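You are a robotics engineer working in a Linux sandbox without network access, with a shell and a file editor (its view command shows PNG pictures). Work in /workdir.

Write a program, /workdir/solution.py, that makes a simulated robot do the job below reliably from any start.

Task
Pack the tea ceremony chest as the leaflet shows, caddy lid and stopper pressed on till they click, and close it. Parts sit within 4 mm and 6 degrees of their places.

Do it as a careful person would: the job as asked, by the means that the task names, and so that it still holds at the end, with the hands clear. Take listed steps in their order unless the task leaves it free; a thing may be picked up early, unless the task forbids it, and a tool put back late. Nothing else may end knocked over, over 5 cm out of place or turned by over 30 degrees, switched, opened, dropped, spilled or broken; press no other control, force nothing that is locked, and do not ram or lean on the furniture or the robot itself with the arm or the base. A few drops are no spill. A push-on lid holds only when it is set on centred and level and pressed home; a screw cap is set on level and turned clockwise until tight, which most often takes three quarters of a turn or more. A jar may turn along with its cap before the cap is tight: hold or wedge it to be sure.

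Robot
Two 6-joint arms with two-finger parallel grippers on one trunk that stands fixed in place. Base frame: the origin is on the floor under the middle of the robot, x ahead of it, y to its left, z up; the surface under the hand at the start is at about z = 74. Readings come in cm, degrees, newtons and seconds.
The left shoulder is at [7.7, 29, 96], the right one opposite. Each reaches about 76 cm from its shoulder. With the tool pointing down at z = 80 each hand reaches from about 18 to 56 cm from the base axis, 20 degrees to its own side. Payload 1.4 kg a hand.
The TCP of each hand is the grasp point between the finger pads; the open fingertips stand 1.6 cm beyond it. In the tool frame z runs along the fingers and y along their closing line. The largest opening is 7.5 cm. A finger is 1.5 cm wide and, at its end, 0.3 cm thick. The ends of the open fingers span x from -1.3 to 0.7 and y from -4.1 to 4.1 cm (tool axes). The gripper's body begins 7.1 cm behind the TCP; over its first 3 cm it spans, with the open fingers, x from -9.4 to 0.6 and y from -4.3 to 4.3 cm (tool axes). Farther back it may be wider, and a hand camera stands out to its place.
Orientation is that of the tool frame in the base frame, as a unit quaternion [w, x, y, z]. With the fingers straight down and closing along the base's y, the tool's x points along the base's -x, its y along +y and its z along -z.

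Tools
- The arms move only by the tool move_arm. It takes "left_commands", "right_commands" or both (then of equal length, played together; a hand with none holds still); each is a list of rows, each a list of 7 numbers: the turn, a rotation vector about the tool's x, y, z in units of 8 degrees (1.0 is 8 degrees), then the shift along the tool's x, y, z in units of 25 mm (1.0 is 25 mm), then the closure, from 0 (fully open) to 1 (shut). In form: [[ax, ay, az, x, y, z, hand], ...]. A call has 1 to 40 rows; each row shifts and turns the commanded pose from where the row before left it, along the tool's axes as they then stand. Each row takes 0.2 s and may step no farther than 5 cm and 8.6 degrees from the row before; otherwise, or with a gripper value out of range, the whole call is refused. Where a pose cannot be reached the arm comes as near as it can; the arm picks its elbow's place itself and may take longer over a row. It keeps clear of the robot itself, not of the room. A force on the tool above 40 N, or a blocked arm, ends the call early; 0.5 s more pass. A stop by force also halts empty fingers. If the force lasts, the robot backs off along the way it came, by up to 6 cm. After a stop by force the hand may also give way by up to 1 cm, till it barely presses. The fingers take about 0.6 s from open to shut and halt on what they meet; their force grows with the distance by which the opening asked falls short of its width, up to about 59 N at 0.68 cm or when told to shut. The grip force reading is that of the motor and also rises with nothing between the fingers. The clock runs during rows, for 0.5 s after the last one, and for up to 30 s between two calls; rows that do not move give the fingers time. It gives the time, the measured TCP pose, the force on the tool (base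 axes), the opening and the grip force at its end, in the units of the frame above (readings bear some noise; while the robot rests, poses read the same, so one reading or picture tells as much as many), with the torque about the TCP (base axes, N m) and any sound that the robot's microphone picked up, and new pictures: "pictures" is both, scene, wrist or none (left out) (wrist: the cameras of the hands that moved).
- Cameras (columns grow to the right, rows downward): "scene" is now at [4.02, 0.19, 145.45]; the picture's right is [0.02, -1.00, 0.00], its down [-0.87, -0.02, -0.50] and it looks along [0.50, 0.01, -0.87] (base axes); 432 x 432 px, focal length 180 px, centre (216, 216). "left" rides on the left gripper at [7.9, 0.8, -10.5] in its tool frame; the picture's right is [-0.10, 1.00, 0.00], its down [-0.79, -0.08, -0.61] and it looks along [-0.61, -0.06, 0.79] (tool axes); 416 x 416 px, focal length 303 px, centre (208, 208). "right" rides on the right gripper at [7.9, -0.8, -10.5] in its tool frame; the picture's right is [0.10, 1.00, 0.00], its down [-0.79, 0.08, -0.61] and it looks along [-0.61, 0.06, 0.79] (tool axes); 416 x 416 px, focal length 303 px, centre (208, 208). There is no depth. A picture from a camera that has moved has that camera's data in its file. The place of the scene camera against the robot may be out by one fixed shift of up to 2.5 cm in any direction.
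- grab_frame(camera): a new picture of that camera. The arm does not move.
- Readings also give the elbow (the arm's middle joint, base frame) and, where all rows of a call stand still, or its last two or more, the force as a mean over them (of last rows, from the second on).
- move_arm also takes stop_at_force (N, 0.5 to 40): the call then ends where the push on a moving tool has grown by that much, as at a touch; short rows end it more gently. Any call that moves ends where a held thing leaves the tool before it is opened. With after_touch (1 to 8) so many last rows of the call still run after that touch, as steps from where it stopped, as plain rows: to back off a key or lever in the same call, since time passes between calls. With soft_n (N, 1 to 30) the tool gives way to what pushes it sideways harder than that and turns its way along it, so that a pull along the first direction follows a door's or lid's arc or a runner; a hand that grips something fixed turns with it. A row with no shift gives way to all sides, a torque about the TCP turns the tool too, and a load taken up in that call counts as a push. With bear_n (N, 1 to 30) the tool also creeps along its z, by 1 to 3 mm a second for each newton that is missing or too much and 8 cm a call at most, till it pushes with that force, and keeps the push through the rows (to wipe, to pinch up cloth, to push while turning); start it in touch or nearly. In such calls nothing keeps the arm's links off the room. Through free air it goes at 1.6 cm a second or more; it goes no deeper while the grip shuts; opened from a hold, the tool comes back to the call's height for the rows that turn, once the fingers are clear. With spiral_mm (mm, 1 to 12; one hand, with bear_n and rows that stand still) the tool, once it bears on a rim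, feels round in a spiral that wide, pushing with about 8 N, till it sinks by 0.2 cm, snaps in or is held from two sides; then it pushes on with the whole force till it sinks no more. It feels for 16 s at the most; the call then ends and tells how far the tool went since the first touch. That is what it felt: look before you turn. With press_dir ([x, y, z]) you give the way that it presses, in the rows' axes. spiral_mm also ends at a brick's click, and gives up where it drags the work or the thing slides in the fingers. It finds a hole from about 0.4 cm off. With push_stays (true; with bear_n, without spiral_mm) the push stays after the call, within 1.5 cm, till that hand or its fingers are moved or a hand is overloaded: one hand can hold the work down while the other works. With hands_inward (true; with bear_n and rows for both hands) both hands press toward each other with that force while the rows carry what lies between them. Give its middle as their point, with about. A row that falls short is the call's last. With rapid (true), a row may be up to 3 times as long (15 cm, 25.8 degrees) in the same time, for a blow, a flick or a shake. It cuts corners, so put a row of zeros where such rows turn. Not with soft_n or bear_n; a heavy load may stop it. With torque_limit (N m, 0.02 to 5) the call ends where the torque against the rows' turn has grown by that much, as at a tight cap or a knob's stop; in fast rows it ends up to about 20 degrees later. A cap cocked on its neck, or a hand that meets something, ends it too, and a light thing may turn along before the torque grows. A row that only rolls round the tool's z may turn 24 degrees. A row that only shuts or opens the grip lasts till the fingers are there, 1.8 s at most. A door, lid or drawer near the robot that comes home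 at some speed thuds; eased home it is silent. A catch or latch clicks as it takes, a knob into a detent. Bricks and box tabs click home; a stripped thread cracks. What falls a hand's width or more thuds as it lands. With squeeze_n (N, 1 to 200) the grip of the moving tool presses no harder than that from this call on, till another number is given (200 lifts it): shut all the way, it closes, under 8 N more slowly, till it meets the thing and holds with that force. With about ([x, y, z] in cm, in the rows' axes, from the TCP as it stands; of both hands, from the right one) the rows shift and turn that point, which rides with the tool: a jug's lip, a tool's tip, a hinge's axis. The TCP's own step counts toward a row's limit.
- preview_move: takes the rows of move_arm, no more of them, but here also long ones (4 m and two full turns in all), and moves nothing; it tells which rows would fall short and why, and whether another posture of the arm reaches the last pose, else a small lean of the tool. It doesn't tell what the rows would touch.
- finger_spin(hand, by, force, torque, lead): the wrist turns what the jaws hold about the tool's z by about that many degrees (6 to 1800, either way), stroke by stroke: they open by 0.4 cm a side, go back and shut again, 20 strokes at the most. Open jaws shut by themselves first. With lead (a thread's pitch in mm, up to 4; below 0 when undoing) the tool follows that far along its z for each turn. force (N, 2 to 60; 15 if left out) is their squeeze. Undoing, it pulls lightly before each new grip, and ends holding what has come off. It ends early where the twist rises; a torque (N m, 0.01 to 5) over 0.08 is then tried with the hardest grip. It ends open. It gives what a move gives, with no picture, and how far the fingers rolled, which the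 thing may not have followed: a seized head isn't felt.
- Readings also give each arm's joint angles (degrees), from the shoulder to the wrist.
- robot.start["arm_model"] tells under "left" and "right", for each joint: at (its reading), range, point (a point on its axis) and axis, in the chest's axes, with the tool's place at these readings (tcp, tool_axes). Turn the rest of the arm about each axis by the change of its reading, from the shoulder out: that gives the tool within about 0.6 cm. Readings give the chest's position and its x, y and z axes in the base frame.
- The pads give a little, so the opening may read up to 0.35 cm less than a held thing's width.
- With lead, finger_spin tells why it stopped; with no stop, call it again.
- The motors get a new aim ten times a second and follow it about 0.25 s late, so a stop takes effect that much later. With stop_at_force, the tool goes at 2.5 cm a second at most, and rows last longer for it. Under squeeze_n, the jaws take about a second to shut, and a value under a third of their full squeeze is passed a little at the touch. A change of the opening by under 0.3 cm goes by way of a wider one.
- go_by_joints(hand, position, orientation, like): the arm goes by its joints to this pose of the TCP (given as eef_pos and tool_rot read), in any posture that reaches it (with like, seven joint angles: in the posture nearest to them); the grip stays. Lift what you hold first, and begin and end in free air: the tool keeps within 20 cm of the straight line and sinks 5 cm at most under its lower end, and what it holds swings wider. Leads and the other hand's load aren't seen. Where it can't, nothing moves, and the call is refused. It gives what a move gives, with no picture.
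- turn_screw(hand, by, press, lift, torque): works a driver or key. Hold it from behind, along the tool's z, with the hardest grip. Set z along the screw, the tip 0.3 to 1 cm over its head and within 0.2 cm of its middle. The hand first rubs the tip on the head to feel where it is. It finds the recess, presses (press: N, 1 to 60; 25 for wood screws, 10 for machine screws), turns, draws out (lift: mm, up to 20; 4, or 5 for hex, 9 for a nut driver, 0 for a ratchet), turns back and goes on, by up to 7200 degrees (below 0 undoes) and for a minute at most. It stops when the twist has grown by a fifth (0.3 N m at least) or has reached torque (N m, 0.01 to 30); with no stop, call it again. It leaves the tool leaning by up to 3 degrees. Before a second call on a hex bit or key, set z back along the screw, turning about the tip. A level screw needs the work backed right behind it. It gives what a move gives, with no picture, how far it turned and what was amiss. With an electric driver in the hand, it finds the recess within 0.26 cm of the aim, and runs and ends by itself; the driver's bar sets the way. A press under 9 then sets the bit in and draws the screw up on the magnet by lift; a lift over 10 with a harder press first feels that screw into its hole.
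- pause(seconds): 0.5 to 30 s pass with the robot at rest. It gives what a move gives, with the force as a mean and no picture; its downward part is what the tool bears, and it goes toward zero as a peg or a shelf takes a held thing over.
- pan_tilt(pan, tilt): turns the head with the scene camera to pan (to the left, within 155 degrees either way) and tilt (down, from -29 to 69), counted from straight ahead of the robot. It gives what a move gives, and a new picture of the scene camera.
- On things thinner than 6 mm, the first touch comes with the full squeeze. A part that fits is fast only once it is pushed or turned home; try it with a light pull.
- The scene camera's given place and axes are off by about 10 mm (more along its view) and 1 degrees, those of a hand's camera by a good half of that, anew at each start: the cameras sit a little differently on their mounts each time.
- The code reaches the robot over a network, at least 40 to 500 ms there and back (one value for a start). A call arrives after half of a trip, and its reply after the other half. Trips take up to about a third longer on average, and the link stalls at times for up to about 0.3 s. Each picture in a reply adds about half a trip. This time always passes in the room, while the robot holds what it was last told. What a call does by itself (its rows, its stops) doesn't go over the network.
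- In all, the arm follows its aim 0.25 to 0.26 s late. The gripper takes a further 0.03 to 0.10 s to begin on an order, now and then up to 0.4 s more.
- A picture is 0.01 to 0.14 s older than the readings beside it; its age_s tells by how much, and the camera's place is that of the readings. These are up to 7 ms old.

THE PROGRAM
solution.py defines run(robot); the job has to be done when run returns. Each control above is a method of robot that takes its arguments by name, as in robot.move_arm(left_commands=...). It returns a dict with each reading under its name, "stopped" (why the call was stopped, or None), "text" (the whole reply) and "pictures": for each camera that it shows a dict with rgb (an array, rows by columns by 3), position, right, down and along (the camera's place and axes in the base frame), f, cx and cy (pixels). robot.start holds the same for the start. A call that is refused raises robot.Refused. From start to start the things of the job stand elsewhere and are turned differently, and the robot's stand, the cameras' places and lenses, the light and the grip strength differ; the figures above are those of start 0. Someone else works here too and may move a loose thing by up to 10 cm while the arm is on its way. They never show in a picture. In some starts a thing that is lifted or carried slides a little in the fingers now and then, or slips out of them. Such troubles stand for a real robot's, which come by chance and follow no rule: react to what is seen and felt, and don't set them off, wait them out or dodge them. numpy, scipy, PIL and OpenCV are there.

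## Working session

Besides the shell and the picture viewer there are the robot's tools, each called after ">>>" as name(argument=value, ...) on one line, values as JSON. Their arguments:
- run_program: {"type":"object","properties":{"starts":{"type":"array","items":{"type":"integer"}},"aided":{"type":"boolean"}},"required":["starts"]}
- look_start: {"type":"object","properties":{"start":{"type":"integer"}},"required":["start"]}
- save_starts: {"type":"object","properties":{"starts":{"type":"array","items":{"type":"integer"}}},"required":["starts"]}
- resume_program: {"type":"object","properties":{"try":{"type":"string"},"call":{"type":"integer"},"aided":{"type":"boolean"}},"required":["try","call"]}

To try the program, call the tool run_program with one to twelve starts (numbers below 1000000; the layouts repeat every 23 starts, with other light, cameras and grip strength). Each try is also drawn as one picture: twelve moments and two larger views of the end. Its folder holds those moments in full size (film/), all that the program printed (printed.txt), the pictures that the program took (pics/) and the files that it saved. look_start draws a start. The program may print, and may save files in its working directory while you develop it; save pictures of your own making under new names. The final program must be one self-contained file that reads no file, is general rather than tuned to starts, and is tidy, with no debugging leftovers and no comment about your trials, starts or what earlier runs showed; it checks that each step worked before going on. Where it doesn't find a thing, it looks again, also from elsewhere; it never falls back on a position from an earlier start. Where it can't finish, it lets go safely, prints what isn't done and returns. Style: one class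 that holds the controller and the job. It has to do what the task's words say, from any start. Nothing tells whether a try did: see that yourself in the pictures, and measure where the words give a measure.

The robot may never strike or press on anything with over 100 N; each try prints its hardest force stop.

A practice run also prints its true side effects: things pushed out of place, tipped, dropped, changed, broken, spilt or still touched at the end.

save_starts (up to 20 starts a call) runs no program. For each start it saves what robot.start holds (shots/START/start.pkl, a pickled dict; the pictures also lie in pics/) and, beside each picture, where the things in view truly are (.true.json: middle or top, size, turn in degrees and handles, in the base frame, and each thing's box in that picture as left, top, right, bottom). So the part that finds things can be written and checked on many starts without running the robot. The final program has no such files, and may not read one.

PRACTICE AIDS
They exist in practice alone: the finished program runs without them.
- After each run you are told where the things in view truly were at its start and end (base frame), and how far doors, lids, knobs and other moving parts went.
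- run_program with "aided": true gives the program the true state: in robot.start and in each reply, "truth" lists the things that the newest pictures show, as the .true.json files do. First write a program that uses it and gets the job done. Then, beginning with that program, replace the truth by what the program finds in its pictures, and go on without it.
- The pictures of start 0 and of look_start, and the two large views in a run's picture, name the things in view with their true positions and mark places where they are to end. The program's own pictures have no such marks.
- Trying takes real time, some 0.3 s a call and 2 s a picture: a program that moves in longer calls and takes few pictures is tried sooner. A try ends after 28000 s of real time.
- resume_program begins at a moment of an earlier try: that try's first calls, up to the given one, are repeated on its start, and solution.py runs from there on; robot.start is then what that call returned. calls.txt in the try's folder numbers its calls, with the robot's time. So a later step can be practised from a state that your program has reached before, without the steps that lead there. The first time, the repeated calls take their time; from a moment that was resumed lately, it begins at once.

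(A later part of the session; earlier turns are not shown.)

```bash
cd /workdir; cat src/a_geom.py src/b_parts.py src/c_colour.py
```

```text
"""Pack the tea ceremony chest as its leaflet shows.

Lengths are in cm and angles in radians; a pose is a 4 x 4 matrix.  A part's own frame has its
origin in the middle of its underside, z up, and y along its long side.
"""
from contextlib import suppress
from functools import lru_cache
from types import SimpleNamespace as Record

import cv2
import numpy as np
from scipy.spatial.distance import cdist

DEG = np.pi / 180
UP = np.array([0.0, 0.0, 1.0])
TABLE = 74.0


# ---------------------------------------------------------------------------------- poses

def pose(at=(0, 0, 0), turn=(0, 0, 0)):
    """The pose with this origin and this rotation vector."""
    T = np.eye(4)
    T[:3, :3] = cv2.Rodrigues(np.array(turn, float))[0]
    T[:3, 3] = at
    return T


def yawed(angle, at=(0, 0, 0)):
    return pose(at, (0, 0, angle))


def nudge(twist):
    """The pose that belongs to six numbers: a shift and a rotation vector."""
    return pose(twist[:3], twist[3:])


def twist_of(T):
    return np.r_[T[:3, 3], cv2.Rodrigues(T[:3, :3].copy())[0].ravel()]


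def inverse(T):
    return np.linalg.inv(T)


def shifted(T, by):
    return pose(by) @ T


def placed(T, at):
    return shifted(T, at - T[:3, 3])


def apply(T, points):
    """Points carried by a pose, or by each pose of a stack."""
    return points @ np.swapaxes(T[..., :3, :3], -1, -2) + (T[..., None, :3, 3] if T.ndim > 2 else T[:3, 3])


def adjoint(T):
    """The matrix that takes a small twist from the frame T to the frame that T is given in."""
    R = T[:3, :3]
    return np.block([[R, np.cross(T[:3, 3], R.T).T], [np.zeros((3, 3)), R]])


def norm(v):
    return np.linalg.norm(v, axis=-1)


def unit(v):
    return v / np.maximum(norm(v), 1e-9)[..., None]


def wrap(angle):
    return (angle + np.pi) % (2 * np.pi) - np.pi


@lru_cache(None)
def directions(count):
    """Unit vectors spread evenly over the sphere."""
    z, angle = np.linspace(1, -1, count), np.arange(count) * 2.399963
    return np.c_[np.sqrt(1 - z * z) * np.cos(angle), np.sqrt(1 - z * z) * np.sin(angle), z]


def yaw_of(T):
    return np.arctan2(-T[..., 0, 1], T[..., 1, 1])


def tilt_of(T):
    return np.arccos(np.clip(T[..., 2, 2], -1, 1))


def swung(T, old, new):
    """T turned about its own origin by the least turn that takes the direction old to new."""
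    axis = np.cross(old, new)
    return placed(pose(turn=unit(axis) * np.arctan2(norm(axis), np.dot(old, new))) @ T, T[:3, 3])


# ----------------------------------------------------------------------------------- arms

SIDE = {"left": 1, "right": -1}
OTHER = {"left": "right", "right": "left"}
JOINT_LOW = np.array([-148, -88, 25, -88, 2, -118]) * DEG
JOINT_HIGH = np.array([173, 118, 175, 88, 178, 118]) * DEG
WRIST = np.array([-4.4, 0.0, -16.63])
LINK_MASS = np.array([0.0, 1.4, 1.0, 0.45, 0.4, 0.75])

# Cuts through a finger in tool axes: z, back x, front x, inner y and outer y (from the pad).
FINGER = np.array([
    [1.58, 0.05, 0.54, 0.00, 0.12],
    [1.35, -0.42, 0.71, 0.00, 0.24],
    [0.20, -1.54, 0.71, 0.00, 0.45],
    [-1.0, -2.52, 0.72, 0.04, 0.65],
    [-1.7, -3.19, 0.73, 0.09, 0.84],
    [-2.3, -3.70, 0.73, 0.12, 1.11],
    [-3.5, -4.71, 0.74, 0.18, 1.60],
    [-4.8, -6.02, 0.75, 0.26, 2.13],
    [-5.7, -7.30, 0.75, 0.30, 2.50],
    [-7.1, -9.40, 0.75, 0.35, 2.60]])

RAIL = np.array([[x, y, z] for x in (-9.4, 0.75) for y in (-4.6, 4.6) for z in (-7.0, -10.0)])

# Balls (x, y, z, radius) that cover the rest of a hand: its rail, its motor and its camera.
HAND_BALLS = np.array(
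    [[x, y, -8.4, 1.6] for x in (-8.0, -5.6, -3.2, -0.8) for y in (-3, -1, 1, 3)]
    + [[-9.1, y, z, 0.5] for y in np.linspace(-4, 4, 7) for z in (-7.4, -9.8)]
    + [[x, y, -7.4, 0.5] for x in np.linspace(-7.8, 0.3, 7) for y in (-4, 4)]
    + [[-4.4, 0, z, 3.4] for z in (-11.5, -14.0, -16.6)]
    + [[x, 0, -10.5, 1.0] for x in (1.5, 3.0, 4.5, 6.0)] + [[7.9, 0, -10.5, 1.7]])


def shoulder(hand):
    return np.array([6.0, 30.0 * SIDE[hand], 96.0])


def aim(at, heading, pitch, roll=0.0):
    """A tool pose: fingers down, leaned by pitch towards the heading, the camera trailing."""
    return yawed(heading, at) @ pose(turn=(roll, 0, 0)) @ pose(turn=(0, np.pi - pitch, 0))


def forward(hand, q):
    """Tool pose, points on the joint axes, and each joint's twist in the base frame."""
    s = SIDE[hand]
    points = shoulder(hand) + [[0, 0, 0], [2, 0, 0], [2, 0, 26.4], [-4, 0, 50.9], [-4, 0, 58.3], [-4, 0, 58.3]]
    axes = np.array([[0, 0, -s], [0, 1, 0], [0, 1, 0], [0, 1, 0], [-s, 0, 0], [0, 1, 0]], float)
    tool = pose(points[5], (s * np.pi / 2, 0, 0)) @ pose(-WRIST)
    T = np.eye(4)
    for j in range(6):
        step = pose(points[j], axes[j] * q[j])
        step[:3, 3] -= step[:3, :3] @ points[j]
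        points[j], axes[j] = apply(T, points[j]), T[:3, :3] @ axes[j]
        T = T @ step
    return T @ tool, points, np.hstack([np.cross(points, axes), axes]).T


def joints_for(hand, T):
    """Joint angles for a tool pose or a stack of them; NaN where the arm is too short."""
    s = SIDE[hand]
    R = T[..., :3, :3]
    wrist = T[..., :3, 3] + R @ WRIST - shoulder(hand)
    bearing = np.arctan2(wrist[..., 1], wrist[..., 0])
    cos, sin = np.cos(bearing)[..., None], np.sin(bearing)[..., None]
    out, across = cos * R[..., 0, :] + sin * R[..., 1, :], cos * R[..., 1, :] - sin * R[..., 0, :]
    slope = np.arctan2(out[..., 2], R[..., 2, 2])
    level = np.cos(slope)[..., None] * out - np.sin(slope)[..., None] * R[..., 2, :]
    u, v = norm(wrist[..., :2]) - 2 - 7.4 * np.sin(slope), wrist[..., 2] - 7.4 * np.cos(slope)
    upper, fore = 26.4, np.hypot(6, 24.5)
    with np.errstate(invalid="ignore"):
        bend = np.arccos((u * u + v * v - upper ** 2 - fore ** 2) / (2 * upper * fore))
    lift = np.arctan2(u, v) - np.arctan2(fore * np.sin(bend), upper + fore * np.cos(bend))
    elbow = bend + np.arctan2(6, 24.5)
    return np.stack([-s * bearing, lift, elbow, wrap(slope - lift - elbow),
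                     np.arccos(np.clip(-s * across[..., 2], -1, 1)),
                     np.arctan2(s * level[..., 1], level[..., 0])], -1)


def joint_room(q):
    """How far the joints are from their nearest limit; a nearly straight elbow has little left to give."""
    return np.nan_to_num(np.minimum((q - JOINT_LOW) * [1, 1, 0.5, 1, 1, 1], JOINT_HIGH - q).min(-1), nan=-1.0)


def strains(hand, q, play):
    """What sets each link off its motor's reading: a constant, gear play, and its load's size and side."""
    tool, points, twists = forward(hand, q)
    middles = np.vstack([points[0], (points[1:5] + points[2:]) / 2, apply(tool, np.array([-3.5, 0, -10]))])
    rise = twists[2] + np.outer(middles[:, 1], twists[3]) - np.outer(middles[:, 0], twists[4])
    load = 0.0981 * LINK_MASS @ np.tril(rise)
    side = np.tanh(load / 0.1)
    return np.array([np.ones(6), play * (1 - abs(side)), load, side])


def finger_cuts(opening, side):
    """The corners of one finger, cut by cut."""
    z, back, front, inner, outer = FINGER.T
    corners = [(back, inner), (back, outer), (front, outer), (front, inner)][::side]
    return np.stack([np.c_[x, side * (opening / 2 + y), z] for x, y in corners], 1)


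def hand_balls(opening):
    """Balls that cover a whole hand; those along the fingers have no radius."""
    z = np.array([1.55, 1.0, 0.4, -0.3, -1.0, -1.7, -2.4, -3.1, -3.8, -4.5, -5.2, -6.1, -7.1])
    back, front, inner, outer = (np.interp(-z, -FINGER[:, 0], column) for column in FINGER.T[1:])
    return np.vstack([np.c_[back + t * (front - back), side * (opening / 2 + y), z, 0 * z]
                      for side in (1, -1) for t in (0, 0.5, 1) for y in (inner, outer)] + [HAND_BALLS])


def arm_balls(hand, q, balls):
    """Balls in the base frame that cover an arm's links, and some more that ride on its tool."""
    tool, points, twists = forward(hand, q)
    fore = points[3] - points[2]
    knee = points[2] + 0.172 * fore - 0.203 * np.cross(twists[3:, 2], fore)
    motor = points[4] + 6.9 * SIDE[hand] * twists[3:, 4]
    links = [(points[1], points[2], 9, 4.5), (points[2], knee, 2, 6.5), (knee, points[3], 9, 3.3),
             (points[3], points[3], 1, 4.6), (points[3], points[4], 3, 3.2), (points[3], motor, 4, 3.6), (points[4], motor, 3, 3.3)]
    return np.vstack([np.c_[np.linspace(a, b, count), np.full(count, radius)] for a, b, count, radius in links]
                     + [np.c_[apply(tool, balls[:, :3]), balls[:, 3]]])


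# --------------------------------------------------------------------------------- shapes

CELL = 0.025
RIM = 3.0


def loft_edges(rings):
    """Short pieces of the edges of a body that is given as rings of corners.

    A row holds: the middle, the piece as a vector, the normals of both faces, a rank in 0..1
    for thinning out, and how much colour counts.
    """
    turned = np.roll(rings, -1, 1)
    normals = unit(np.cross(turned[1:] - rings[:-1], rings[1:] - turned[:-1]))
    around = np.concatenate([rings[1:-1], turned[1:-1], normals[:-1], normals[1:]], -1)
    along = np.concatenate([rings[:-1], rings[1:], np.roll(normals, 1, 1), normals], -1)
    lines = np.vstack([around.reshape(-1, 12), along.reshape(-1, 12)])
    lines = lines[norm(lines[:, 6:9] - lines[:, 9:]) > 0.01]
    count = np.ceil(norm(lines[:, 3:6] - lines[:, :3]) / 0.15).astype(int)
    index = np.arange(count.sum()) - np.repeat(np.cumsum(count) - count, count)
    lines, count = np.repeat(lines, count, 0), np.repeat(count, count)
    piece = (lines[:, 3:6] - lines[:, :3]) / count[:, None]
    return np.c_[lines[:, :3] + (index[:, None] + 0.5) * piece, piece, lines[:, 6:],
                 np.arange(len(lines)) * 0.618034 % 1, 0 * count]


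def solid(profile, at=(0, 0), stretch=None, gap=-99.0, looks=None):
    """A profile of (radius, height) points swept round a circle.

    With stretch it goes round a rectangle whose half length is the radius plus stretch; gap
    leaves out the middle of that length.  Looks is another profile to take the visible edges from.
    """
    profile, at = np.array(profile, float), np.r_[at, 0.0]
    sides = 48 if stretch is None else 4
    angle = (np.arange(sides) + 0.5) * 2 * np.pi / sides
    r, z = (np.array(looks or profile) / (1 if stretch is None else np.sqrt(0.5), 1)).T[..., None]
    edges = loft_edges(at + np.stack([r * np.cos(angle), r * np.sin(angle)
                                      + (stretch or 0) * np.sign(np.sin(angle)), z.clip(0.07) + 0 * angle], -1))
    radius, top = profile.max(0)
    inside = np.zeros((int((top + 2 * RIM) / CELL), int((radius + RIM) / CELL)), np.uint8)
    cv2.fillPoly(inside, [np.round((profile + [0, RIM]) / CELL).astype(np.int32)], 1)
    field = CELL * (cv2.distanceTransform(1 - inside, cv2.DIST_L2, 5)
                    - np.maximum(cv2.distanceTransform(inside, cv2.DIST_L2, 5) - 1, 0))
    half = np.array([radius, radius + (stretch or 0), 0])
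    return Record(at=at, stretch=stretch, gap=gap, field=field, edges=edges[abs(edges[:, 1]) > gap],
                  low=at - half + UP * profile[:, 1].min(), high=at + half + UP * top)


def solid_distance(body, points):
    """Signed distance from a solid, good up to RIM."""
    x, y = abs(points[..., 0] - body.at[0]), abs(points[..., 1] - body.at[1])
    r = np.hypot(x, y) if body.stretch is None else np.maximum(x, y - body.stretch)
    row = np.clip((points[..., 2] + RIM) / CELL + 0.5, 0, body.field.shape[0] - 1).astype(int)
    column = np.minimum(r / CELL + 0.5, body.field.shape[1] - 1).astype(int)
    return np.maximum(body.field[row, column], body.gap - y)


def distance(name, T, points):
    """Signed distance of points from a part that has the pose T."""
    shape, local = PARTS[name], apply(inverse(T), points)
    result = norm((abs(local - shape.middle) - shape.high + shape.middle).clip(0))
    near = result < RIM
    result[near] = np.min([solid_distance(body, local[near]) for body in shape.solids], 0)
    return result


def clearance(points, parts):
    """How far points are from the table and from all of some parts."""
    return np.min([points[..., 2] - TABLE] + [distance(name, T, points) for name, T in parts.items()], 0)


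def ground(board, points):
    """The height of the table or the board under some points."""
    return TABLE + (abs(apply(inverse(board), points)[..., :2]) < PARTS["board"].high[:2]).all(-1)


def hides(name, T, points, eye):
    """Which of the points a part hides from the eye."""
    start, result = apply(inverse(T), points), np.zeros(len(points), bool)
    ray = apply(inverse(T), eye) - start + 1e-9
    steps = 0.5 - 0.5 * np.cos(np.linspace(0.1, np.pi - 0.1, 30))
    for body in PARTS[name].solids:
        a, b = (body.low - start) / ray, (body.high - start) / ray
        enter, leave = np.minimum(a, b).max(1).clip(0), np.maximum(a, b).min(1).clip(max=1)
        k = np.flatnonzero((leave > enter + 1e-4) & ~result)
        if len(k):
            t = enter[k, None] + (leave - enter)[k, None] * steps
            result[k] = solid_distance(body, start[k, None] + t[..., None] * ray[k, None]).min(1) < -0.03
    return result


def ring(inner, outer, low, high, **where):
    return solid([(inner, low), (outer, low), (outer, high - 0.01), (outer - 0.01, high), (inner + 0.01, high),
                  (inner, high - 0.01), (inner, low), (outer, low)], **where)


def block(half, low, high, **where):
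    return solid([(0, low), (half, low), (half, high), (0, high)], **where)


def patch(colours, middle, size, normal):
    """A piece of a part's surface that has telling colours."""
    return Record(colours=colours.split(), points=middle + directions(12) * size, normal=np.array(normal))


def ends(under, over, height):
    return [patch(under, (0, 0, 0), (0.9, 0.9, 0), -UP), patch(over, (0, 0, height), (0.9, 0.9, 0), UP)]


def part(colours, *solids, strict=0.25, patches=()):
    """Solids joined into a part; strict tells how much the edges of the first one need its colours."""
    solids[0].edges[:, 13] = strict
    low, high = np.min([s.low for s in solids], 0), np.max([s.high for s in solids], 0)
    points = solids[0].edges[:, :3]
    return Record(colours=colours.split(), patches=patches, solids=solids, edges=np.vstack([s.edges for s in solids]),
                  points=points[solids[0].edges[:, 12] < 240 / len(points)], round=solids[0].stretch is None,
                  low=low, high=high, middle=(low + high) / 2, radius=norm(high - low) / 2)


PARTS = {
    "board": part("green", block(17, 0, 1, stretch=20, looks=[(0, 0.99), (17, 1), (0, 1.01)]),
                  ring(1.0, 1.38, 1, 1.78, at=(-11.6, -17.05)), ring(0.62, 1.0, 1, 1.48, at=(-4.5, -32.6)), strict=0.95),
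    "chest": part("wood", solid([(0, 0), (7.5, 0), (7.5, 8.6), (7.0, 8.6), (7.0, 0.62), (0, 0.62)], stretch=3.6),
                  ring(2.34, 2.74, 0.7, 1.22, at=(0, 5.2)), ring(2.09, 2.49, 0.7, 1.22, at=(3.3, -6.6)),
                  ring(1.99, 2.39, 0.7, 1.22, at=(-3.3, -7.0)), ring(1.39, 1.79, 0.7, 1.22, at=(-4.0, -1.8))),
    "tier": part("wood", solid([(0, 0), (6.85, 0), (6.85, 0.6), (7.5, 0.6), (7.5, 3.2), (6.9, 3.2), (6.9, 0.62),
                                (0, 0.62)], stretch=3.6), block(0.3, 0.7, 2.48, stretch=5.7),
                 *(ring(1.05, 1.35, 0.7, 1.12, at=(x, 0), stretch=7.6, gap=6) for x in (-3.6, 3.6))),
    "lid": part("wood", solid([(0, 0), (6.8, 0), (6.8, 0.6), (7.5, 0.6), (7.5, 1.2), (0, 1.2)], stretch=3.6),
                block(0.74, 1.2, 2.6, stretch=3.7)),
    "bowl": part("celadon", solid([(0, 0), (2.25, 0), (2.25, 0.7), (3.55, 1.35), (4.47, 2.6), (4.72, 4.0), (4.8, 5.4),
                                   (4.74, 5.54), (4.6, 5.6), (4.46, 5.54), (4.4, 5.4), (4.3, 4.0), (4.0, 2.8),
                                   (3.3, 1.8), (2.9, 1.6), (0, 1.6)])),
    "pad": part("purple", block(2.1, 0, 0.88)),
    "jar": part("blue", solid([(0, 0), (1.9, 0), (1.88, 2.7), (1.54, 3.5), (1.0, 4.0), (1.0, 5.0), (0.67, 5.0),
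                               (0.67, 0.3), (0, 0.3)])),
    "caddy": part("red tea", solid([(0, 0), (1.64, 0), (2.08, 0.7), (2.28, 2.0), (2.3, 2.71), (1.95, 2.72),
                                    (1.63, 3.05), (1.63, 3.1), (0, 3.1)]), patches=ends("red", "tea", 3.1)),
    "cap": part("red", solid([(0, 0.6), (2.0, 0.6), (2.0, 0), (2.33, 0), (2.34, 0.8), (2.04, 1.58), (0.9, 1.88),
                              (0, 2.0)]), patches=ends("red", "red", 2.0)),
    "fan": part("orange", block(0.9, 0, 1.6, stretch=7.6), patches=[
        patch("wood straw" if x and y > 0 else "orange", (0.9 * x, y, 0.8 + 0.8 * z), (0, 1.6, 0), (x, 0, z))
        for y in (-5.5, 5.5) for x, z in ((1, 0), (-1, 0), (0, 1), (0, -1))]),
    "holder": part("pink", solid([(0, 0), (1.31, 0), (1.3, 3.96), (0.99, 3.96), (0.99, 0.6), (0.8, 0.4), (0, 0.4)])),
    "case": part("brown", solid([(0, 0), (0.66, 0), (0.86, 0.22), (0.86, 1.44), (0.66, 1.66), (0, 1.66)], stretch=7.57),
                 block(0.66, 1.5, 1.69, stretch=0.87, looks=[(0, 1.68), (0.66, 1.69), (0, 1.7)])),
    "tube": part("black grey", solid([(0, 0), (1.99, 0), (1.99, 5.0), (1.69, 5.0), (1.69, 0.6), (1.5, 0.4), (0, 0.4)]),
                 patches=ends("grey", "black", 5.0)),
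    "whisk": part("straw", solid([(0, 0), (1.0, 0), (1.35, 0.35), (1.5, 0.95), (1.35, 1.9), (0.9, 3.5), (0.89, 6.8),
                                  (0, 6.8)]), strict=0.15),
    "stopper": part("straw", solid([(0, 0), (0.55, 0), (0.55, 0.68), (0.88, 0.68), (0.89, 2.2), (0, 2.2)])),
    "linen": part("white", block(0.86, 0, 6.0), strict=0.12),
}

# The wooden boxes, each with the height of its upper rim.
RIMS = {"chest": 8.6, "tier": 3.2, "lid": 1.2}

# Parts that are the same either way up.
REVERSIBLE = ("pad", "linen")

# Marks on top that tell which way round a part lies: their y, and their shade in millimetre cells
# as seen from the robot.  They are the fan's rivet and the writing on the case.
MARKS = {
    "fan": (7.5, ["########", "###++###", "##.  .##", "#+    +#", "#+    +#", "##.  .##", "###++###", "########"]),
    "case": (0.0, ["   .++..++.  .+ .+    ", "  .+######+..+#++#++. ", "    +####.  +####++++ ",
                   "    .####+   +###. .+ ", "  .+######+..###++.++ ", "  .+######+.+##+..+++ ",
                   "   .++###+. +#+   .++ ", "   .++++++. .++   .++ ", "   ..++. ..  .+  .++. "]),
}


# Ranges of log red/green, log blue/green and log brightness, once the board has BOARD_COLOUR.
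BOARD_COLOUR = np.array([103.0, 124.0, 109.0])
COLOURS = {
    "green": [(-0.35, -0.09), (-0.30, 0.02), (3.0, 5.2)],
    "wood": [(-0.03, 0.35), (-0.65, -0.03), (3.2, 9.0)],
    "celadon": [(-0.13, -0.02), (-0.26, 0.02), (4.1, 9.0)],
    "purple": [(0.12, 0.70), (0.22, 1.20), (2.5, 9.0)],
    "blue": [(-0.70, -0.02), (0.12, 1.20), (2.5, 9.0)],
    "tea": [(-0.50, -0.05), (-1.50, -0.45), (3.0, 9.0)],
    "red": [(0.55, 3.00), (-0.30, 0.08), (2.5, 9.0)],
    "orange": [(0.40, 1.00), (-1.80, -0.26), (3.0, 9.0)],
    "brown": [(0.14, 0.48), (-0.42, -0.07), (2.8, 5.0)],
    "pink": [(0.14, 0.75), (-0.10, 0.18), (3.0, 9.0)],
    "black": [(-0.40, 0.35), (-0.35, 0.35), (0.0, 3.6)],
    "grey": [(-0.12, 0.15), (-0.25, 0.25), (3.4, 4.5)],
    "straw": [(0.00, 0.50), (-1.20, -0.36), (3.4, 9.0)],
    "white": [(-0.06, 0.07), (-0.07, 0.12), (4.3, 9.0)],
}


def likeness(rgb, colours):
    """How well pixels agree with any of some named colours, in 0..1."""
    r, g, b = np.moveaxis(np.log(rgb + 8, dtype=np.float32), -1, 0)
    measures = (r - g, 0.04), (b - g, 0.04), ((r + g + b) / 3, 0.5)
    margins = [np.min([np.minimum(value - low, high - value) / soft
                       for (value, soft), (low, high) in zip(measures, COLOURS[colour])], 0) for colour in colours]
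    return np.minimum(np.clip(np.add(margins, 0.5), 0, 1).sum(0), 1)


def white_balance(views):
    """Gains that give the green board its standard colour in one camera's views."""
    rgb = np.vstack([flatten(view, view.rgb, TABLE)[flatten(view, view.clear, TABLE) > 0.9] for view in views])
    r, g, b = np.log(rgb + 8).T
    green = (r + b - 2 * g < -0.22) & (r - g < -0.03) & (b - g > -0.35) & (g > 4)
    return BOARD_COLOUR / np.median(rgb[green], 0) if green.sum() > 200 else np.ones(3)
```

```bash
cd /workdir; cat src/c_vision.py src/c_where.py
```

```text
# --------------------------------------------------------------------------------- vision

def camera_pose(picture):
    u, _, v = np.linalg.svd(np.array([picture["right"], picture["down"], picture["along"]]).T)
    T = pose(picture["position"])
    T[:3, :3] = u @ v
    return T


def scatter(shift, turn, frame=None):
    """The covariance of a twist that has these spreads in the axes of a frame."""
    root = adjoint(np.eye(4) if frame is None else frame) * np.r_[np.ones(3) * shift, np.ones(3) * turn]
    return root @ root.T


FIT_FLOOR = scatter(0.02, 0.1 * DEG)


def make_view(hand, picture, state):
    rgb = cv2.GaussianBlur(picture["rgb"].astype(np.float32), (0, 0), 0.6)
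    return Record(hand=hand, camera=hand + " camera", state=state, rgb=rgb, focal=picture["f"], gains=np.ones(3),
                  pose=camera_pose(picture),
                  centre=np.array([picture["cx"], picture["cy"]]) - 0.5,
                  frame=np.pad(np.ones(np.array(rgb.shape[:2]) - 6, np.float32), 3))


def mask_robot(view, arms):
    """Mark where in a view the robot does not hide the scene."""
    view.clear = view.frame.copy()
    for hand, (tool, balls) in arms.items():
        bodies = [finger_cuts(view.state.opening[hand], side)[k:k + 2] for side in (1, -1) for k in range(len(FINGER) - 1)]
        for body in [*bodies, RAIL]:
            fill_hull(view.clear, view, apply(tool, body), 0)
        if view.hand != hand:
            for ball in balls:
                fill_hull(view.clear, view, ball[:3] + ball[3] * directions(40), 0)
    view.clear = cv2.erode(view.clear, np.ones((5, 5), np.uint8))


def project(view, points):
    local = apply(inverse(view.pose), points)
    return local[..., :2] / np.maximum(local[..., 2:], 0.1) * view.focal + view.centre


def sample(image, pixels):
    """Image values at an array of pixel positions."""
    flat = pixels.reshape(-1, 2).astype(np.float32)
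    grid = np.resize(flat, (len(flat) // 1024 + 1, 1024, 2))
    values = cv2.remap(image, grid, None, cv2.INTER_LINEAR, borderMode=cv2.BORDER_REPLICATE)
    return values.reshape((-1,) + image.shape[2:])[:len(flat)].reshape(pixels.shape[:-1] + image.shape[2:])


def fill_hull(image, view, points, value):
    points = points.reshape(-1, 3)
    points = points[(points - view.pose[:3, 3]) @ view.pose[:3, 2] > 1]
    if len(points):
        corners = np.clip(project(view, points), -9000, 9000).round().astype(np.int32)
        cv2.fillConvexPoly(image, cv2.convexHull(corners), value)


def hidden(points, eye, blockers):
    """Which of the points any of some parts hides from the eye."""
    result, sight = np.zeros(len(points), bool), unit(points - eye)
    for name, T in blockers.items():
        middle = apply(T, PARTS[name].middle) - eye
        near = ~result & (middle @ middle - (sight @ middle) ** 2 < PARTS[name].radius ** 2)
        if near.any():
            result[near] = hides(name, T, points[near], eye)
    return result


def trace(name, edges, T, view, blockers):
    """The edges of a thing at pose T as a view should show them.

    Gives pixels, outward normals, how far each moves along its normal for a twist of the thing,
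    which lie on an outline, and the share of the outline that is in sight.
    """
    eye = view.pose[:3, 3]
    ray = edges[:, :3] - apply(inverse(T), eye)
    first, second = (edges[:, 6:9] * ray).sum(1) < 0, (edges[:, 9:12] * ray).sum(1) < 0
    sharp = (edges[:, 6:9] * edges[:, 9:12]).sum(1) < 0.6
    keep = (first != second) | (first & second & sharp)
    edges, outline = edges[keep], (first != second)[keep]
    points = apply(T, edges[:, :3])
    pixels = project(view, points)
    run = project(view, points + edges[:, 3:6] @ T[:3, :3].T) - pixels
    keep = edges[:, 12] < norm(run) / 3.5
    if name in PARTS:
        keep[keep] = ~hides(name, T, points[keep], eye)
    wanted = max(keep.sum(), 1)
    keep &= (sample(view.clear, pixels) > 0.99) & ((points - eye) @ view.pose[:3, 2] > 2)
    keep[keep] = ~hidden(points[keep], eye, {other: where for other, where in blockers.items() if other != name})
    edges, pixels = edges[keep], pixels[keep]
    normal = unit(run[keep])[:, ::-1] * [1, -1]
    to_camera = inverse(view.pose) @ T
    local = apply(to_camera, edges[:, :3])
    slope = np.c_[normal, -(normal * local[:, :2]).sum(1) / local[:, 2]] * (view.focal / local[:, 2:])
    slope = slope @ to_camera[:3, :3]
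    outward = np.where((slope * (edges[:, 6:9] + edges[:, 9:12])).sum(1, keepdims=True) < 0, -1, 1)
    return Record(pixels=pixels, normal=normal * outward, outline=outline[keep], share=keep.sum() / wanted,
                  moves=np.c_[slope, np.cross(edges[:, :3], slope)] * outward, strict=edges[:, 13:])


def edge_peaks(view, lines, reach, colours, fussy):
    """Edges across each traced point: their offsets in pixels and their strengths in 0..1."""
    offsets = np.arange(-2 * reach - 4, 2 * reach + 5) / 2
    across = lines.pixels[:, None] + offsets[:, None] * lines.normal[:, None]
    along = (lines.normal[:, ::-1] * [1, -1])[:, None]
    rgb = sum(sample(view.rgb, across + step * along) for step in (-1.3, 0, 1.3)) / 3
    rise = norm(rgb[:, 2:] - rgb[:, :-2]).astype(np.float32)
    around = cv2.dilate(rise, np.ones((1, 11), np.uint8))[:, 3:-3]
    before, here, after = rise[:, 2:-4], rise[:, 3:-3], rise[:, 4:-2]
    sharpness = np.maximum(here - 0.5 * np.minimum(rise[:, :-6], rise[:, 6:]), 0) ** 2
    noise = 3.0 + 0.025 * rgb[:, 4:-4].mean(-1)
    strength = (here > before) * (here >= after) * sharpness / (sharpness + noise ** 2) * here / (around + 1e-6)
    if colours:
        strength *= 1 - fussy * lines.strict * (1 - likeness(rgb[:, :-8] * view.gains, colours))
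    return offsets[4:-4] + np.clip(0.25 * (before - after) / np.minimum(before - 2 * here + after, -1e-6),
                                   -0.25, 0.25), strength


def best_shift(moves, strength, reach):
    """The most likely way, in units of its uncertainty, to move traced points onto edges."""
    rng = np.random.default_rng(0)
    _, spread, modes = np.linalg.svd(moves / np.sqrt(len(moves)), full_matrices=False)
    moves, rows = moves @ modes.T, np.arange(len(moves))
    width, best = max(1.0, spread[0] / 3), np.zeros((1, 6))
    tries = 1.2 * rng.normal(size=(1200, 6)) * np.minimum(1, spread / width)
    while True:
        tries = np.vstack([best, tries])
        table = np.minimum(cv2.GaussianBlur(strength.astype(np.float32), (0, 1), 2 * width) * 5 * width, 1)
        column = np.clip(2 * (tries @ moves.T + reach) + 0.5, 0, 4 * reach).astype(int)
        score = table[rows, column].mean(1) * min(40, len(moves) / 1.5) - 0.5 * (tries ** 2).sum(1)
        best = tries[np.argsort(-score)[:30]]
        if width < 0.9:
            return best[0] @ modes
        width *= 0.72
        tries = np.repeat(best, 20, 0) + rng.normal(size=(600, 6)) * np.minimum(0.5, 0.7 * width / (spread + 1e-9))


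def fit(name, edges, T, covariance, views, blockers, fussy=1.0):
    """Fit a thing to the edges in some views, from a pose and its covariance (own axes); fussy weighs its colours.

    Gives the pose, the information that the edges hold, and the share of them that was found.
    """
    values, vectors = np.linalg.eigh(covariance)
    root = vectors * np.sqrt(values.clip(1e-12))
    colours = PARTS[name].colours if name in PARTS else ["black", "grey"]
    z = np.zeros(6)
    for width in (None, 2.0, 1.2, 0.9):
        traced = [(view, trace(name, edges, T @ nudge(root @ z), view, blockers)) for view in views]
        traced = [(view, lines) for view, lines in traced if len(lines.pixels) >= 8]
        if not traced:
            return None
        moves = np.vstack([lines.moves for _, lines in traced])
        scaled = moves @ root
        reach = int(2 * width + 1) if width else int(np.clip(3.5 * norm(scaled).max(), 4, 90))
        offset, strength = map(np.vstack, zip(*(edge_peaks(*pair, reach, colours, fussy) for pair in traced)))
        if width is None:
            some = slice(None, None, len(moves) // 350 + 1)
            z = best_shift(scaled[some], strength[some], reach)
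            continue
        chosen = np.arange(len(moves)), (strength * np.exp(-0.5 * (offset / width) ** 2)).argmax(1)
        offset, strength, before = offset[chosen], strength[chosen], z
        variance = 0.25 * max(1, len(moves) / (30 * len(traced)))
        for _ in range(4):
            left = offset - scaled @ (z - before)
            weight = strength ** 2 / (1 + (left / (0.6 * width)) ** 2) / variance
            z = np.linalg.solve(scaled.T * weight @ scaled + np.eye(6),
                                scaled.T * weight @ (offset + scaled @ before))
    found = np.minimum(1, 1.3 * strength) * np.exp(-0.5 * (left / 0.8) ** 2)
    outline = np.concatenate([lines.outline for _, lines in traced])
    worth = np.where(outline, 1.0, 0.5)
    return Record(pose=T @ nudge(root @ z), information=moves.T * weight @ moves, surprise=norm(z),
                  pull=moves.T * weight @ (offset + scaled @ before), count=len(moves),
                  share=max(lines.share for _, lines in traced), match=found @ worth / worth.sum(),
                  detail=(found - 0.35) @ ~outline / len(found))


@lru_cache(64)
def finger_edges(opening):
    cuts = [finger_cuts(opening, side)[:-2] for side in (1, -1)]
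    edges = np.vstack([loft_edges(np.concatenate([c[:1].mean(1, keepdims=True) + 0 * c[:1], c])) for c in cuts])
    edges[:, 13] = 0.6
    return edges


# The map of the table on which parts are searched: rows run along x and columns along y.
MAP_CORNER = np.array([16.0, -78.0])
MAP_CELL = 0.3
MAP_SHAPE = (216, 512)
MAP_POINTS = MAP_CORNER + MAP_CELL * np.moveaxis(np.indices(MAP_SHAPE), 0, -1)

# A fit with this score needs no second look.
SURE = 0.56


def flatten(view, image, height):
    """An image of a view, laid out on the map as if all it shows were at one height."""
    x, y, z, origin = inverse(view.pose)[:3].T
    plane = np.c_[MAP_CELL * y, MAP_CELL * x, origin + MAP_CORNER[0] * x + MAP_CORNER[1] * y + height * z]
    lens = np.array([[view.focal, 0, view.centre[0]], [0, view.focal, view.centre[1]], [0, 0, 1]])
    flat = cv2.warpPerspective(image, lens @ plane, MAP_SHAPE[::-1], flags=cv2.INTER_LINEAR | cv2.WARP_INVERSE_MAP)
    rows, columns = np.ogrid[:MAP_SHAPE[0], :MAP_SHAPE[1]]
    flat[plane[2, 0] * columns + plane[2, 1] * rows + plane[2, 2] < 3] = 0
    return flat


def blurred(image, size):
    return cv2.GaussianBlur(image, (0, 0), size / MAP_CELL)


def summits(score, count, apart):
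    """The highest cells of a map that lie some way apart."""
    tops = np.argwhere((score == cv2.dilate(score, np.ones((int(2 * apart / MAP_CELL),) * 2))) & (score > 0))
    return [tuple(cell) for cell in sorted(tops, key=lambda cell: -score[tuple(cell)])[:count]]


def rectangle_guesses(name, views, images, height):
    """Poses at which the straight edges of some images, laid out at a height, frame a part."""
    total, seen = 0, 0.7
    for view, image in zip(views, images):
        flat = np.atleast_3d(flatten(view, image, height))
        clear = cv2.erode(flatten(view, view.clear, height), np.ones((3, 3)))
        dx, dy = np.gradient(flat, axis=(0, 1))
        doubled = ((dx + 1j * dy) ** 2).sum(-1)
        total, seen = total + clear * doubled / (abs(doubled) + 300), seen + clear
    field = total / seen
    scores, yaws = [], np.arange(-90, 90, 3) * DEG
    half = PARTS[name].high[:2] / MAP_CELL
    span = np.arange(-int(norm(half)) - 4, int(norm(half)) + 5)
    for yaw in yaws:
        local = (span[:, None] + 1j * span) * np.exp(-1j * yaw)
        x, y = abs(local.real) - half[0], abs(local.imag) - half[1]
        frame = np.sign(x - y) * np.exp(-0.5 * (np.maximum(x, y) / (0.03 * half[1])) ** 2)
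        scores.append(cv2.filter2D((field * np.exp(-2j * yaw)).real.astype(np.float32), -1, frame.astype(np.float32),
                                   borderType=cv2.BORDER_CONSTANT))
    best = np.argmax(scores, 0)
    return [yawed(yaws[best[cell]], np.r_[MAP_CORNER + np.array(cell) * MAP_CELL, height])
            for cell in summits(np.max(scores, 0), 4, 1.0)]


def unexplained(view, known):
    """Where a view shows neither the robot nor a known part."""
    free = np.ones_like(view.clear)
    for name, T in known.items():
        for body in PARTS[name].solids[name == "board":]:
            fill_hull(free, view, apply(T, body.edges[::3, :3]), 0)
    return view.clear * cv2.erode(free, np.ones((5, 5)))


def colour_spots(name, views, known, wanted):
    """Points that look like a part in all views, each with the heading of its patch's long side."""
    shape, layers = PARTS[name], []
    masks = [unexplained(view, known) for view in views]
    images = [np.dstack([mask * likeness(view.rgb * view.gains, shape.colours), mask])
              for view, mask in zip(views, masks)]
    heights = TABLE + np.array([0.9, 1.9, 3.0, 4.5, 6.0, 8.0, 11.0])
    for height in heights:
        like, seen = np.moveaxis(sum(flatten(view, image, height) for view, image in zip(views, images)), -1, 0)
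        near, far = (blurred(like, size) / (blurred(seen, size) + 0.8) for size in (0.4 * shape.high[0], 1.5 * shape.high[0] + 1))
        layers.append((near - far) * wanted * (1 if height < TABLE + 1 + shape.high[2] else 0.6))
    score, spots = np.max(layers, 0), []
    for cell in summits(score, 5, 2.0):
        level = np.argmax([layer[cell] for layer in layers])
        patches = cv2.connectedComponents((layers[level] > 0.4 * score[cell]).astype(np.uint8))[1]
        patch = np.argwhere(patches == patches[cell]).astype(np.float32)
        middle, sides, angle = cv2.minAreaRect(patch)
        if score[cell] > 0.03:
            spots.append((np.r_[MAP_CORNER + np.array(middle) * MAP_CELL, heights[level]],
                          (angle + 90 * (sides[0] > sides[1])) * DEG))
    return spots


def about_middle(name, middle, turn):
    """The pose of a part that has its middle at a point and is turned like another pose."""
    return placed(turn, middle - turn[:3, :3] @ PARTS[name].middle)


def turned_over(name, T, turn):
    """A part's pose after a turn about its middle, given in its own axes."""
    return T @ pose(PARTS[name].middle, turn) @ pose(-PARTS[name].middle)


def in_sight(points, view, known):
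    return ((sample(view.clear, project(view, points)) > 0.99) & ~hidden(points, view.pose[:3, 3], known)
            & ((points - view.pose[:3, 3]) @ view.pose[:3, 2] > 2))


def colour_shares(name, T, views, known):
    """How much of a part at a pose has its colours in the views, how much of its patches, and of its surroundings."""
    shape, like, seen = PARTS[name], np.array([0.0, 2.0, 0.0]), np.array([1e-6, 2.0, 1e-6])
    for view in views:
        lines, sight = trace(name, shape.solids[0].edges, T, view, {}), unit(view.pose[:3, 3] - apply(T, shape.middle))
        probes = [(2, (lines.pixels + 6 * lines.normal)[lines.outline], shape.colours)]
        for k, local, colours in [(0, 0.8 * (shape.points - shape.middle) + shape.middle, shape.colours)] + [
                (1, piece.points, piece.colours) for piece in shape.patches if sight @ T[:3, :3] @ piece.normal > 0.4]:
            points = apply(T, local)
            probes.append((k, project(view, points[in_sight(points, view, known)]), colours))
        for k, pixels, colours in probes:
            like[k] += likeness(sample(view.rgb, pixels) * view.gains, colours).sum()
            seen[k] += len(pixels)
    return like / seen


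def credit(name, found, views, known):
    """How much speaks for a fit: its edges and colours, that it is in plain sight, and that it rests on something."""
    body, patches, around = colour_shares(name, found.pose, views, known)
    gap = abs(clearance(apply(found.pose, PARTS[name].points), known).min())
    factors = [0.5 + 1.5 * body, 1 if name in MARKS else 0.55 + 0.7 * patches, 1.15 - 0.6 * around,
               0.45 + 0.7 * found.share, 1.2 - 0.5 * gap, 1 if name in REVERSIBLE else 1.8 + found.pose[2, 2]]
    return (found.match + 0.4 * found.detail) * found.count / (found.count + 15) * np.clip(factors, 0.55, 1).prod()


def best_pose(name, guesses, shift, turn, views, known):
    """Fit a resting part from several guesses, and the best of them again."""
    shape, fits = PARTS[name], []
    for keep, narrow in ((5, 1.0), (3, 0.5), (1, 0.25)):
        spread = scatter(shift, turn, pose(shape.middle)) * narrow ** 2
        fits = [found for found in (fit(name, shape.edges, T, spread, views, known, 2.0) for T in guesses) if found]
        for found in fits:
            found.score = credit(name, found, views, known)
        fits = sorted(fits, key=lambda found: -found.score)[:keep]
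        guesses = [found.pose for found in fits]
        if len(guesses) == 5 and shape.round:
            guesses.append(turned_over(name, guesses[0], (np.pi, 0, 0)))
    return fits


def best_views(name, point, views, known):
    """The few views that show the surroundings of a point best."""
    around = point + 0.7 * PARTS[name].high[0] * directions(20) * (1, 1, 0.3)
    worth = [in_sight(around, view, known).mean() / norm(point - view.pose[:3, 3]) for view in views]
    return [views[k] for k in np.argsort(worth)[::-1][:4] if worth[k] > 0.4 * max(worth)]


def tumbled_guesses(name, last, views, known):
    """Poses near a box's last one, level or not, at which its rim lies on edges that no known part explains."""
    rng, (x, y, _) = np.random.default_rng(0), PARTS[name].high
    corners = np.array([[x, y, 0], [-x, y, 0], [-x, -y, 0], [x, -y, 0]])
    rim, fields = np.linspace(corners, np.roll(corners, 1, 0), 8, axis=1).reshape(-1, 3), []
    for view in views:
        rows, columns = np.gradient(view.rgb, axis=(0, 1))
        doubled, free = ((columns + 1j * rows) ** 2).sum(-1), view.clear.copy()
        for other, T in known.items():
            for pixel in trace(other, PARTS[other].edges, T, view, known).pixels.round().astype(int):
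                cv2.circle(free, pixel.tolist(), 4, 0, -1)
        doubled *= free / (abs(doubled) + 60)
        fields.append(np.dstack([doubled.real, doubled.imag]).astype(np.float32))
    twists = rng.normal(size=(40000, 6)) * [4.5, 4.5, 0, 0.3, 0.3, 0.25] + np.r_[last[:2, 3], np.zeros(4)]
    twists[:, 2] = RIMS[name] + rng.uniform(TABLE, min(last[2, 3] + 2, TABLE + 13), len(twists))
    twists[::3, 2:5] = RIMS[name] + last[2, 3], 0, 0
    for blur, keep in ((7, 1500), (5, 800), (3.5, 400), (2.5, 200), (1.8, 200)):
        poses = np.array([nudge(twist) for twist in twists]) @ yawed(yaw_of(last))
        score = np.zeros((len(poses), 4))
        for view, field in zip(views, fields):
            pixels = project(view, apply(poses, rim)).reshape(-1, 4, 8, 2)
            run = (unit(pixels[:, :, -1] - pixels[:, :, 0]) @ [1, -1j]) ** 2
            found = sample(cv2.GaussianBlur(field, (0, 0), blur), pixels).mean(2) @ [1, 1j]
            score = score - (found * run).real
        best = np.argsort(-np.sqrt(score.clip(0) + 0.02).sum(1))[:keep]
        twists = np.repeat(twists[best], 12, 0) + rng.normal(size=(12 * keep, 6)) * np.repeat([0.06, 0.008], 3) * blur
    return list(poses[best[[0, 10, 50, 150]]])


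def box_fits(name, views, known, last):
    """Fits of a wooden box wherever the views show a level rectangle of its size, and near its last pose."""
    guesses = [T for T in rectangle_guesses(name, views, [view.rgb for view in views], TABLE + 0.7 + RIMS[name])
               if all(norm((T - known[box])[:2, 3]) > 12 for box in RIMS if box in known)]
    if last is not None:
        guesses += tumbled_guesses(name, last, best_views(name, last[:3, 3], views, {}), known)
    return [found for T in guesses for found in best_pose(name, [T @ pose(-UP * RIMS[name])], 0.6, 2 * DEG,
                                                          best_views(name, T[:3, 3], views, known), known)]


def small_fits(name, views, known, wanted):
    """The best fit of a small part at each place where the views show its colours: outside the boxes first."""
    shape, fits = PARTS[name], []
    for masked in (known, {other: T for other, T in known.items() if other not in (*RIMS, "bowl")}):
        for point, yaw in colour_spots(name, views, masked, wanted):
            column = np.linspace((*point[:2], TABLE + 14), (*point[:2], TABLE), 281)
            foot, some = column[np.argmax(clearance(column, known) < 0.02)], best_views(name, point, views, known)
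            middle = np.r_[point[:2], max(foot[2] + min(shape.high[0], shape.middle[2]), point[2] - 1.5)]
            slides = [pose((0, along, 0)) for along in ((0,) if shape.round else (-4.5, -2.2, 0, 2.2, 4.5))]
            turns = ([swung(np.eye(4), UP, axis + 1e-6) for axis in directions(36)] if shape.round
                     else [yawed(yaw) @ pose(turn=(0, roll * DEG, 0)) for roll in (-25, 0, 25)])
            upright = best_pose(name, [yawed(yaw, foot) @ slide for slide in slides],
                                (0.7, 0.7, 0.2), (DEG, DEG, 3 * DEG), some, known)
            leaning = best_pose(name, [about_middle(name, middle, turn) @ slide for turn in turns for slide in slides],
                                0.8, 14 * DEG if shape.round else (4 * DEG, 10 * DEG, 3 * DEG), some, known)
            for found in leaning:
                found.score -= 0.03
            fits += sorted(upright + leaning, key=lambda found: found.score)[-1:]
            if name in MARKS and upright + leaning:
                T = fits[-1].pose = right_way_round(name, fits[-1].pose, views, known)
                sign = colour_shares(name, T, some, known)[1] if shape.patches else mark_strength(name, T, views, known)
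                fits[-1].score += 0.3 * (sign - 0.6)
            if fits and fits[-1].score > SURE + 0.05:
                break
        if any(found.score > 0.35 for found in fits):
            break
    return fits


def mark_strength(name, T, views, known):
    """How clearly some view shows a part's mark, if the part has this pose."""
    along, art = MARKS[name]
    pattern = cv2.resize(np.array([["#+. ".index(cell) for cell in row] for row in art], np.float32), None, fx=2, fy=2)
    pattern = (pattern - pattern.mean()) / pattern.std() / pattern.size
    x, y = (0.05 * (size / 2 - 0.5 - np.arange(size)) for size in np.add(pattern.shape, (8, 14)))
    points = apply(T, np.stack(np.broadcast_arrays(x[:, None], y + along, PARTS[name].high[2]), -1))
    best = 0.0
    for view in views:
        facing = unit(view.pose[:3, 3] - points[0, 0]) @ T[:3, 2]
        if facing > 0.35 and in_sight(points[::5, ::5].reshape(-1, 3), view, known).all():
            blue = sample(view.rgb, project(view, points))[..., 2].copy()
            agreement = cv2.matchTemplate(blue, pattern, cv2.TM_CCOEFF_NORMED)
            contrast = abs(cv2.matchTemplate(blue, pattern, cv2.TM_CCORR))
            best = max(best, (agreement * contrast / (contrast + 1.5)).max())
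    return best


def right_way_round(name, T, views, known):
    """Among the poses with the same outline, the one that suits a part's mark and patches best."""
    poses = [turned_over(name, T @ yawed(yaw), (0, roll * DEG, 0)) for yaw in (0, np.pi) for roll in (0, 90, 180, 270)]
    return max(poses, key=lambda other: max(mark_strength(name, other, views, known), 0.4) + 0.01 * other[2, 2]
               + colour_shares(name, other, views, known)[1])
```

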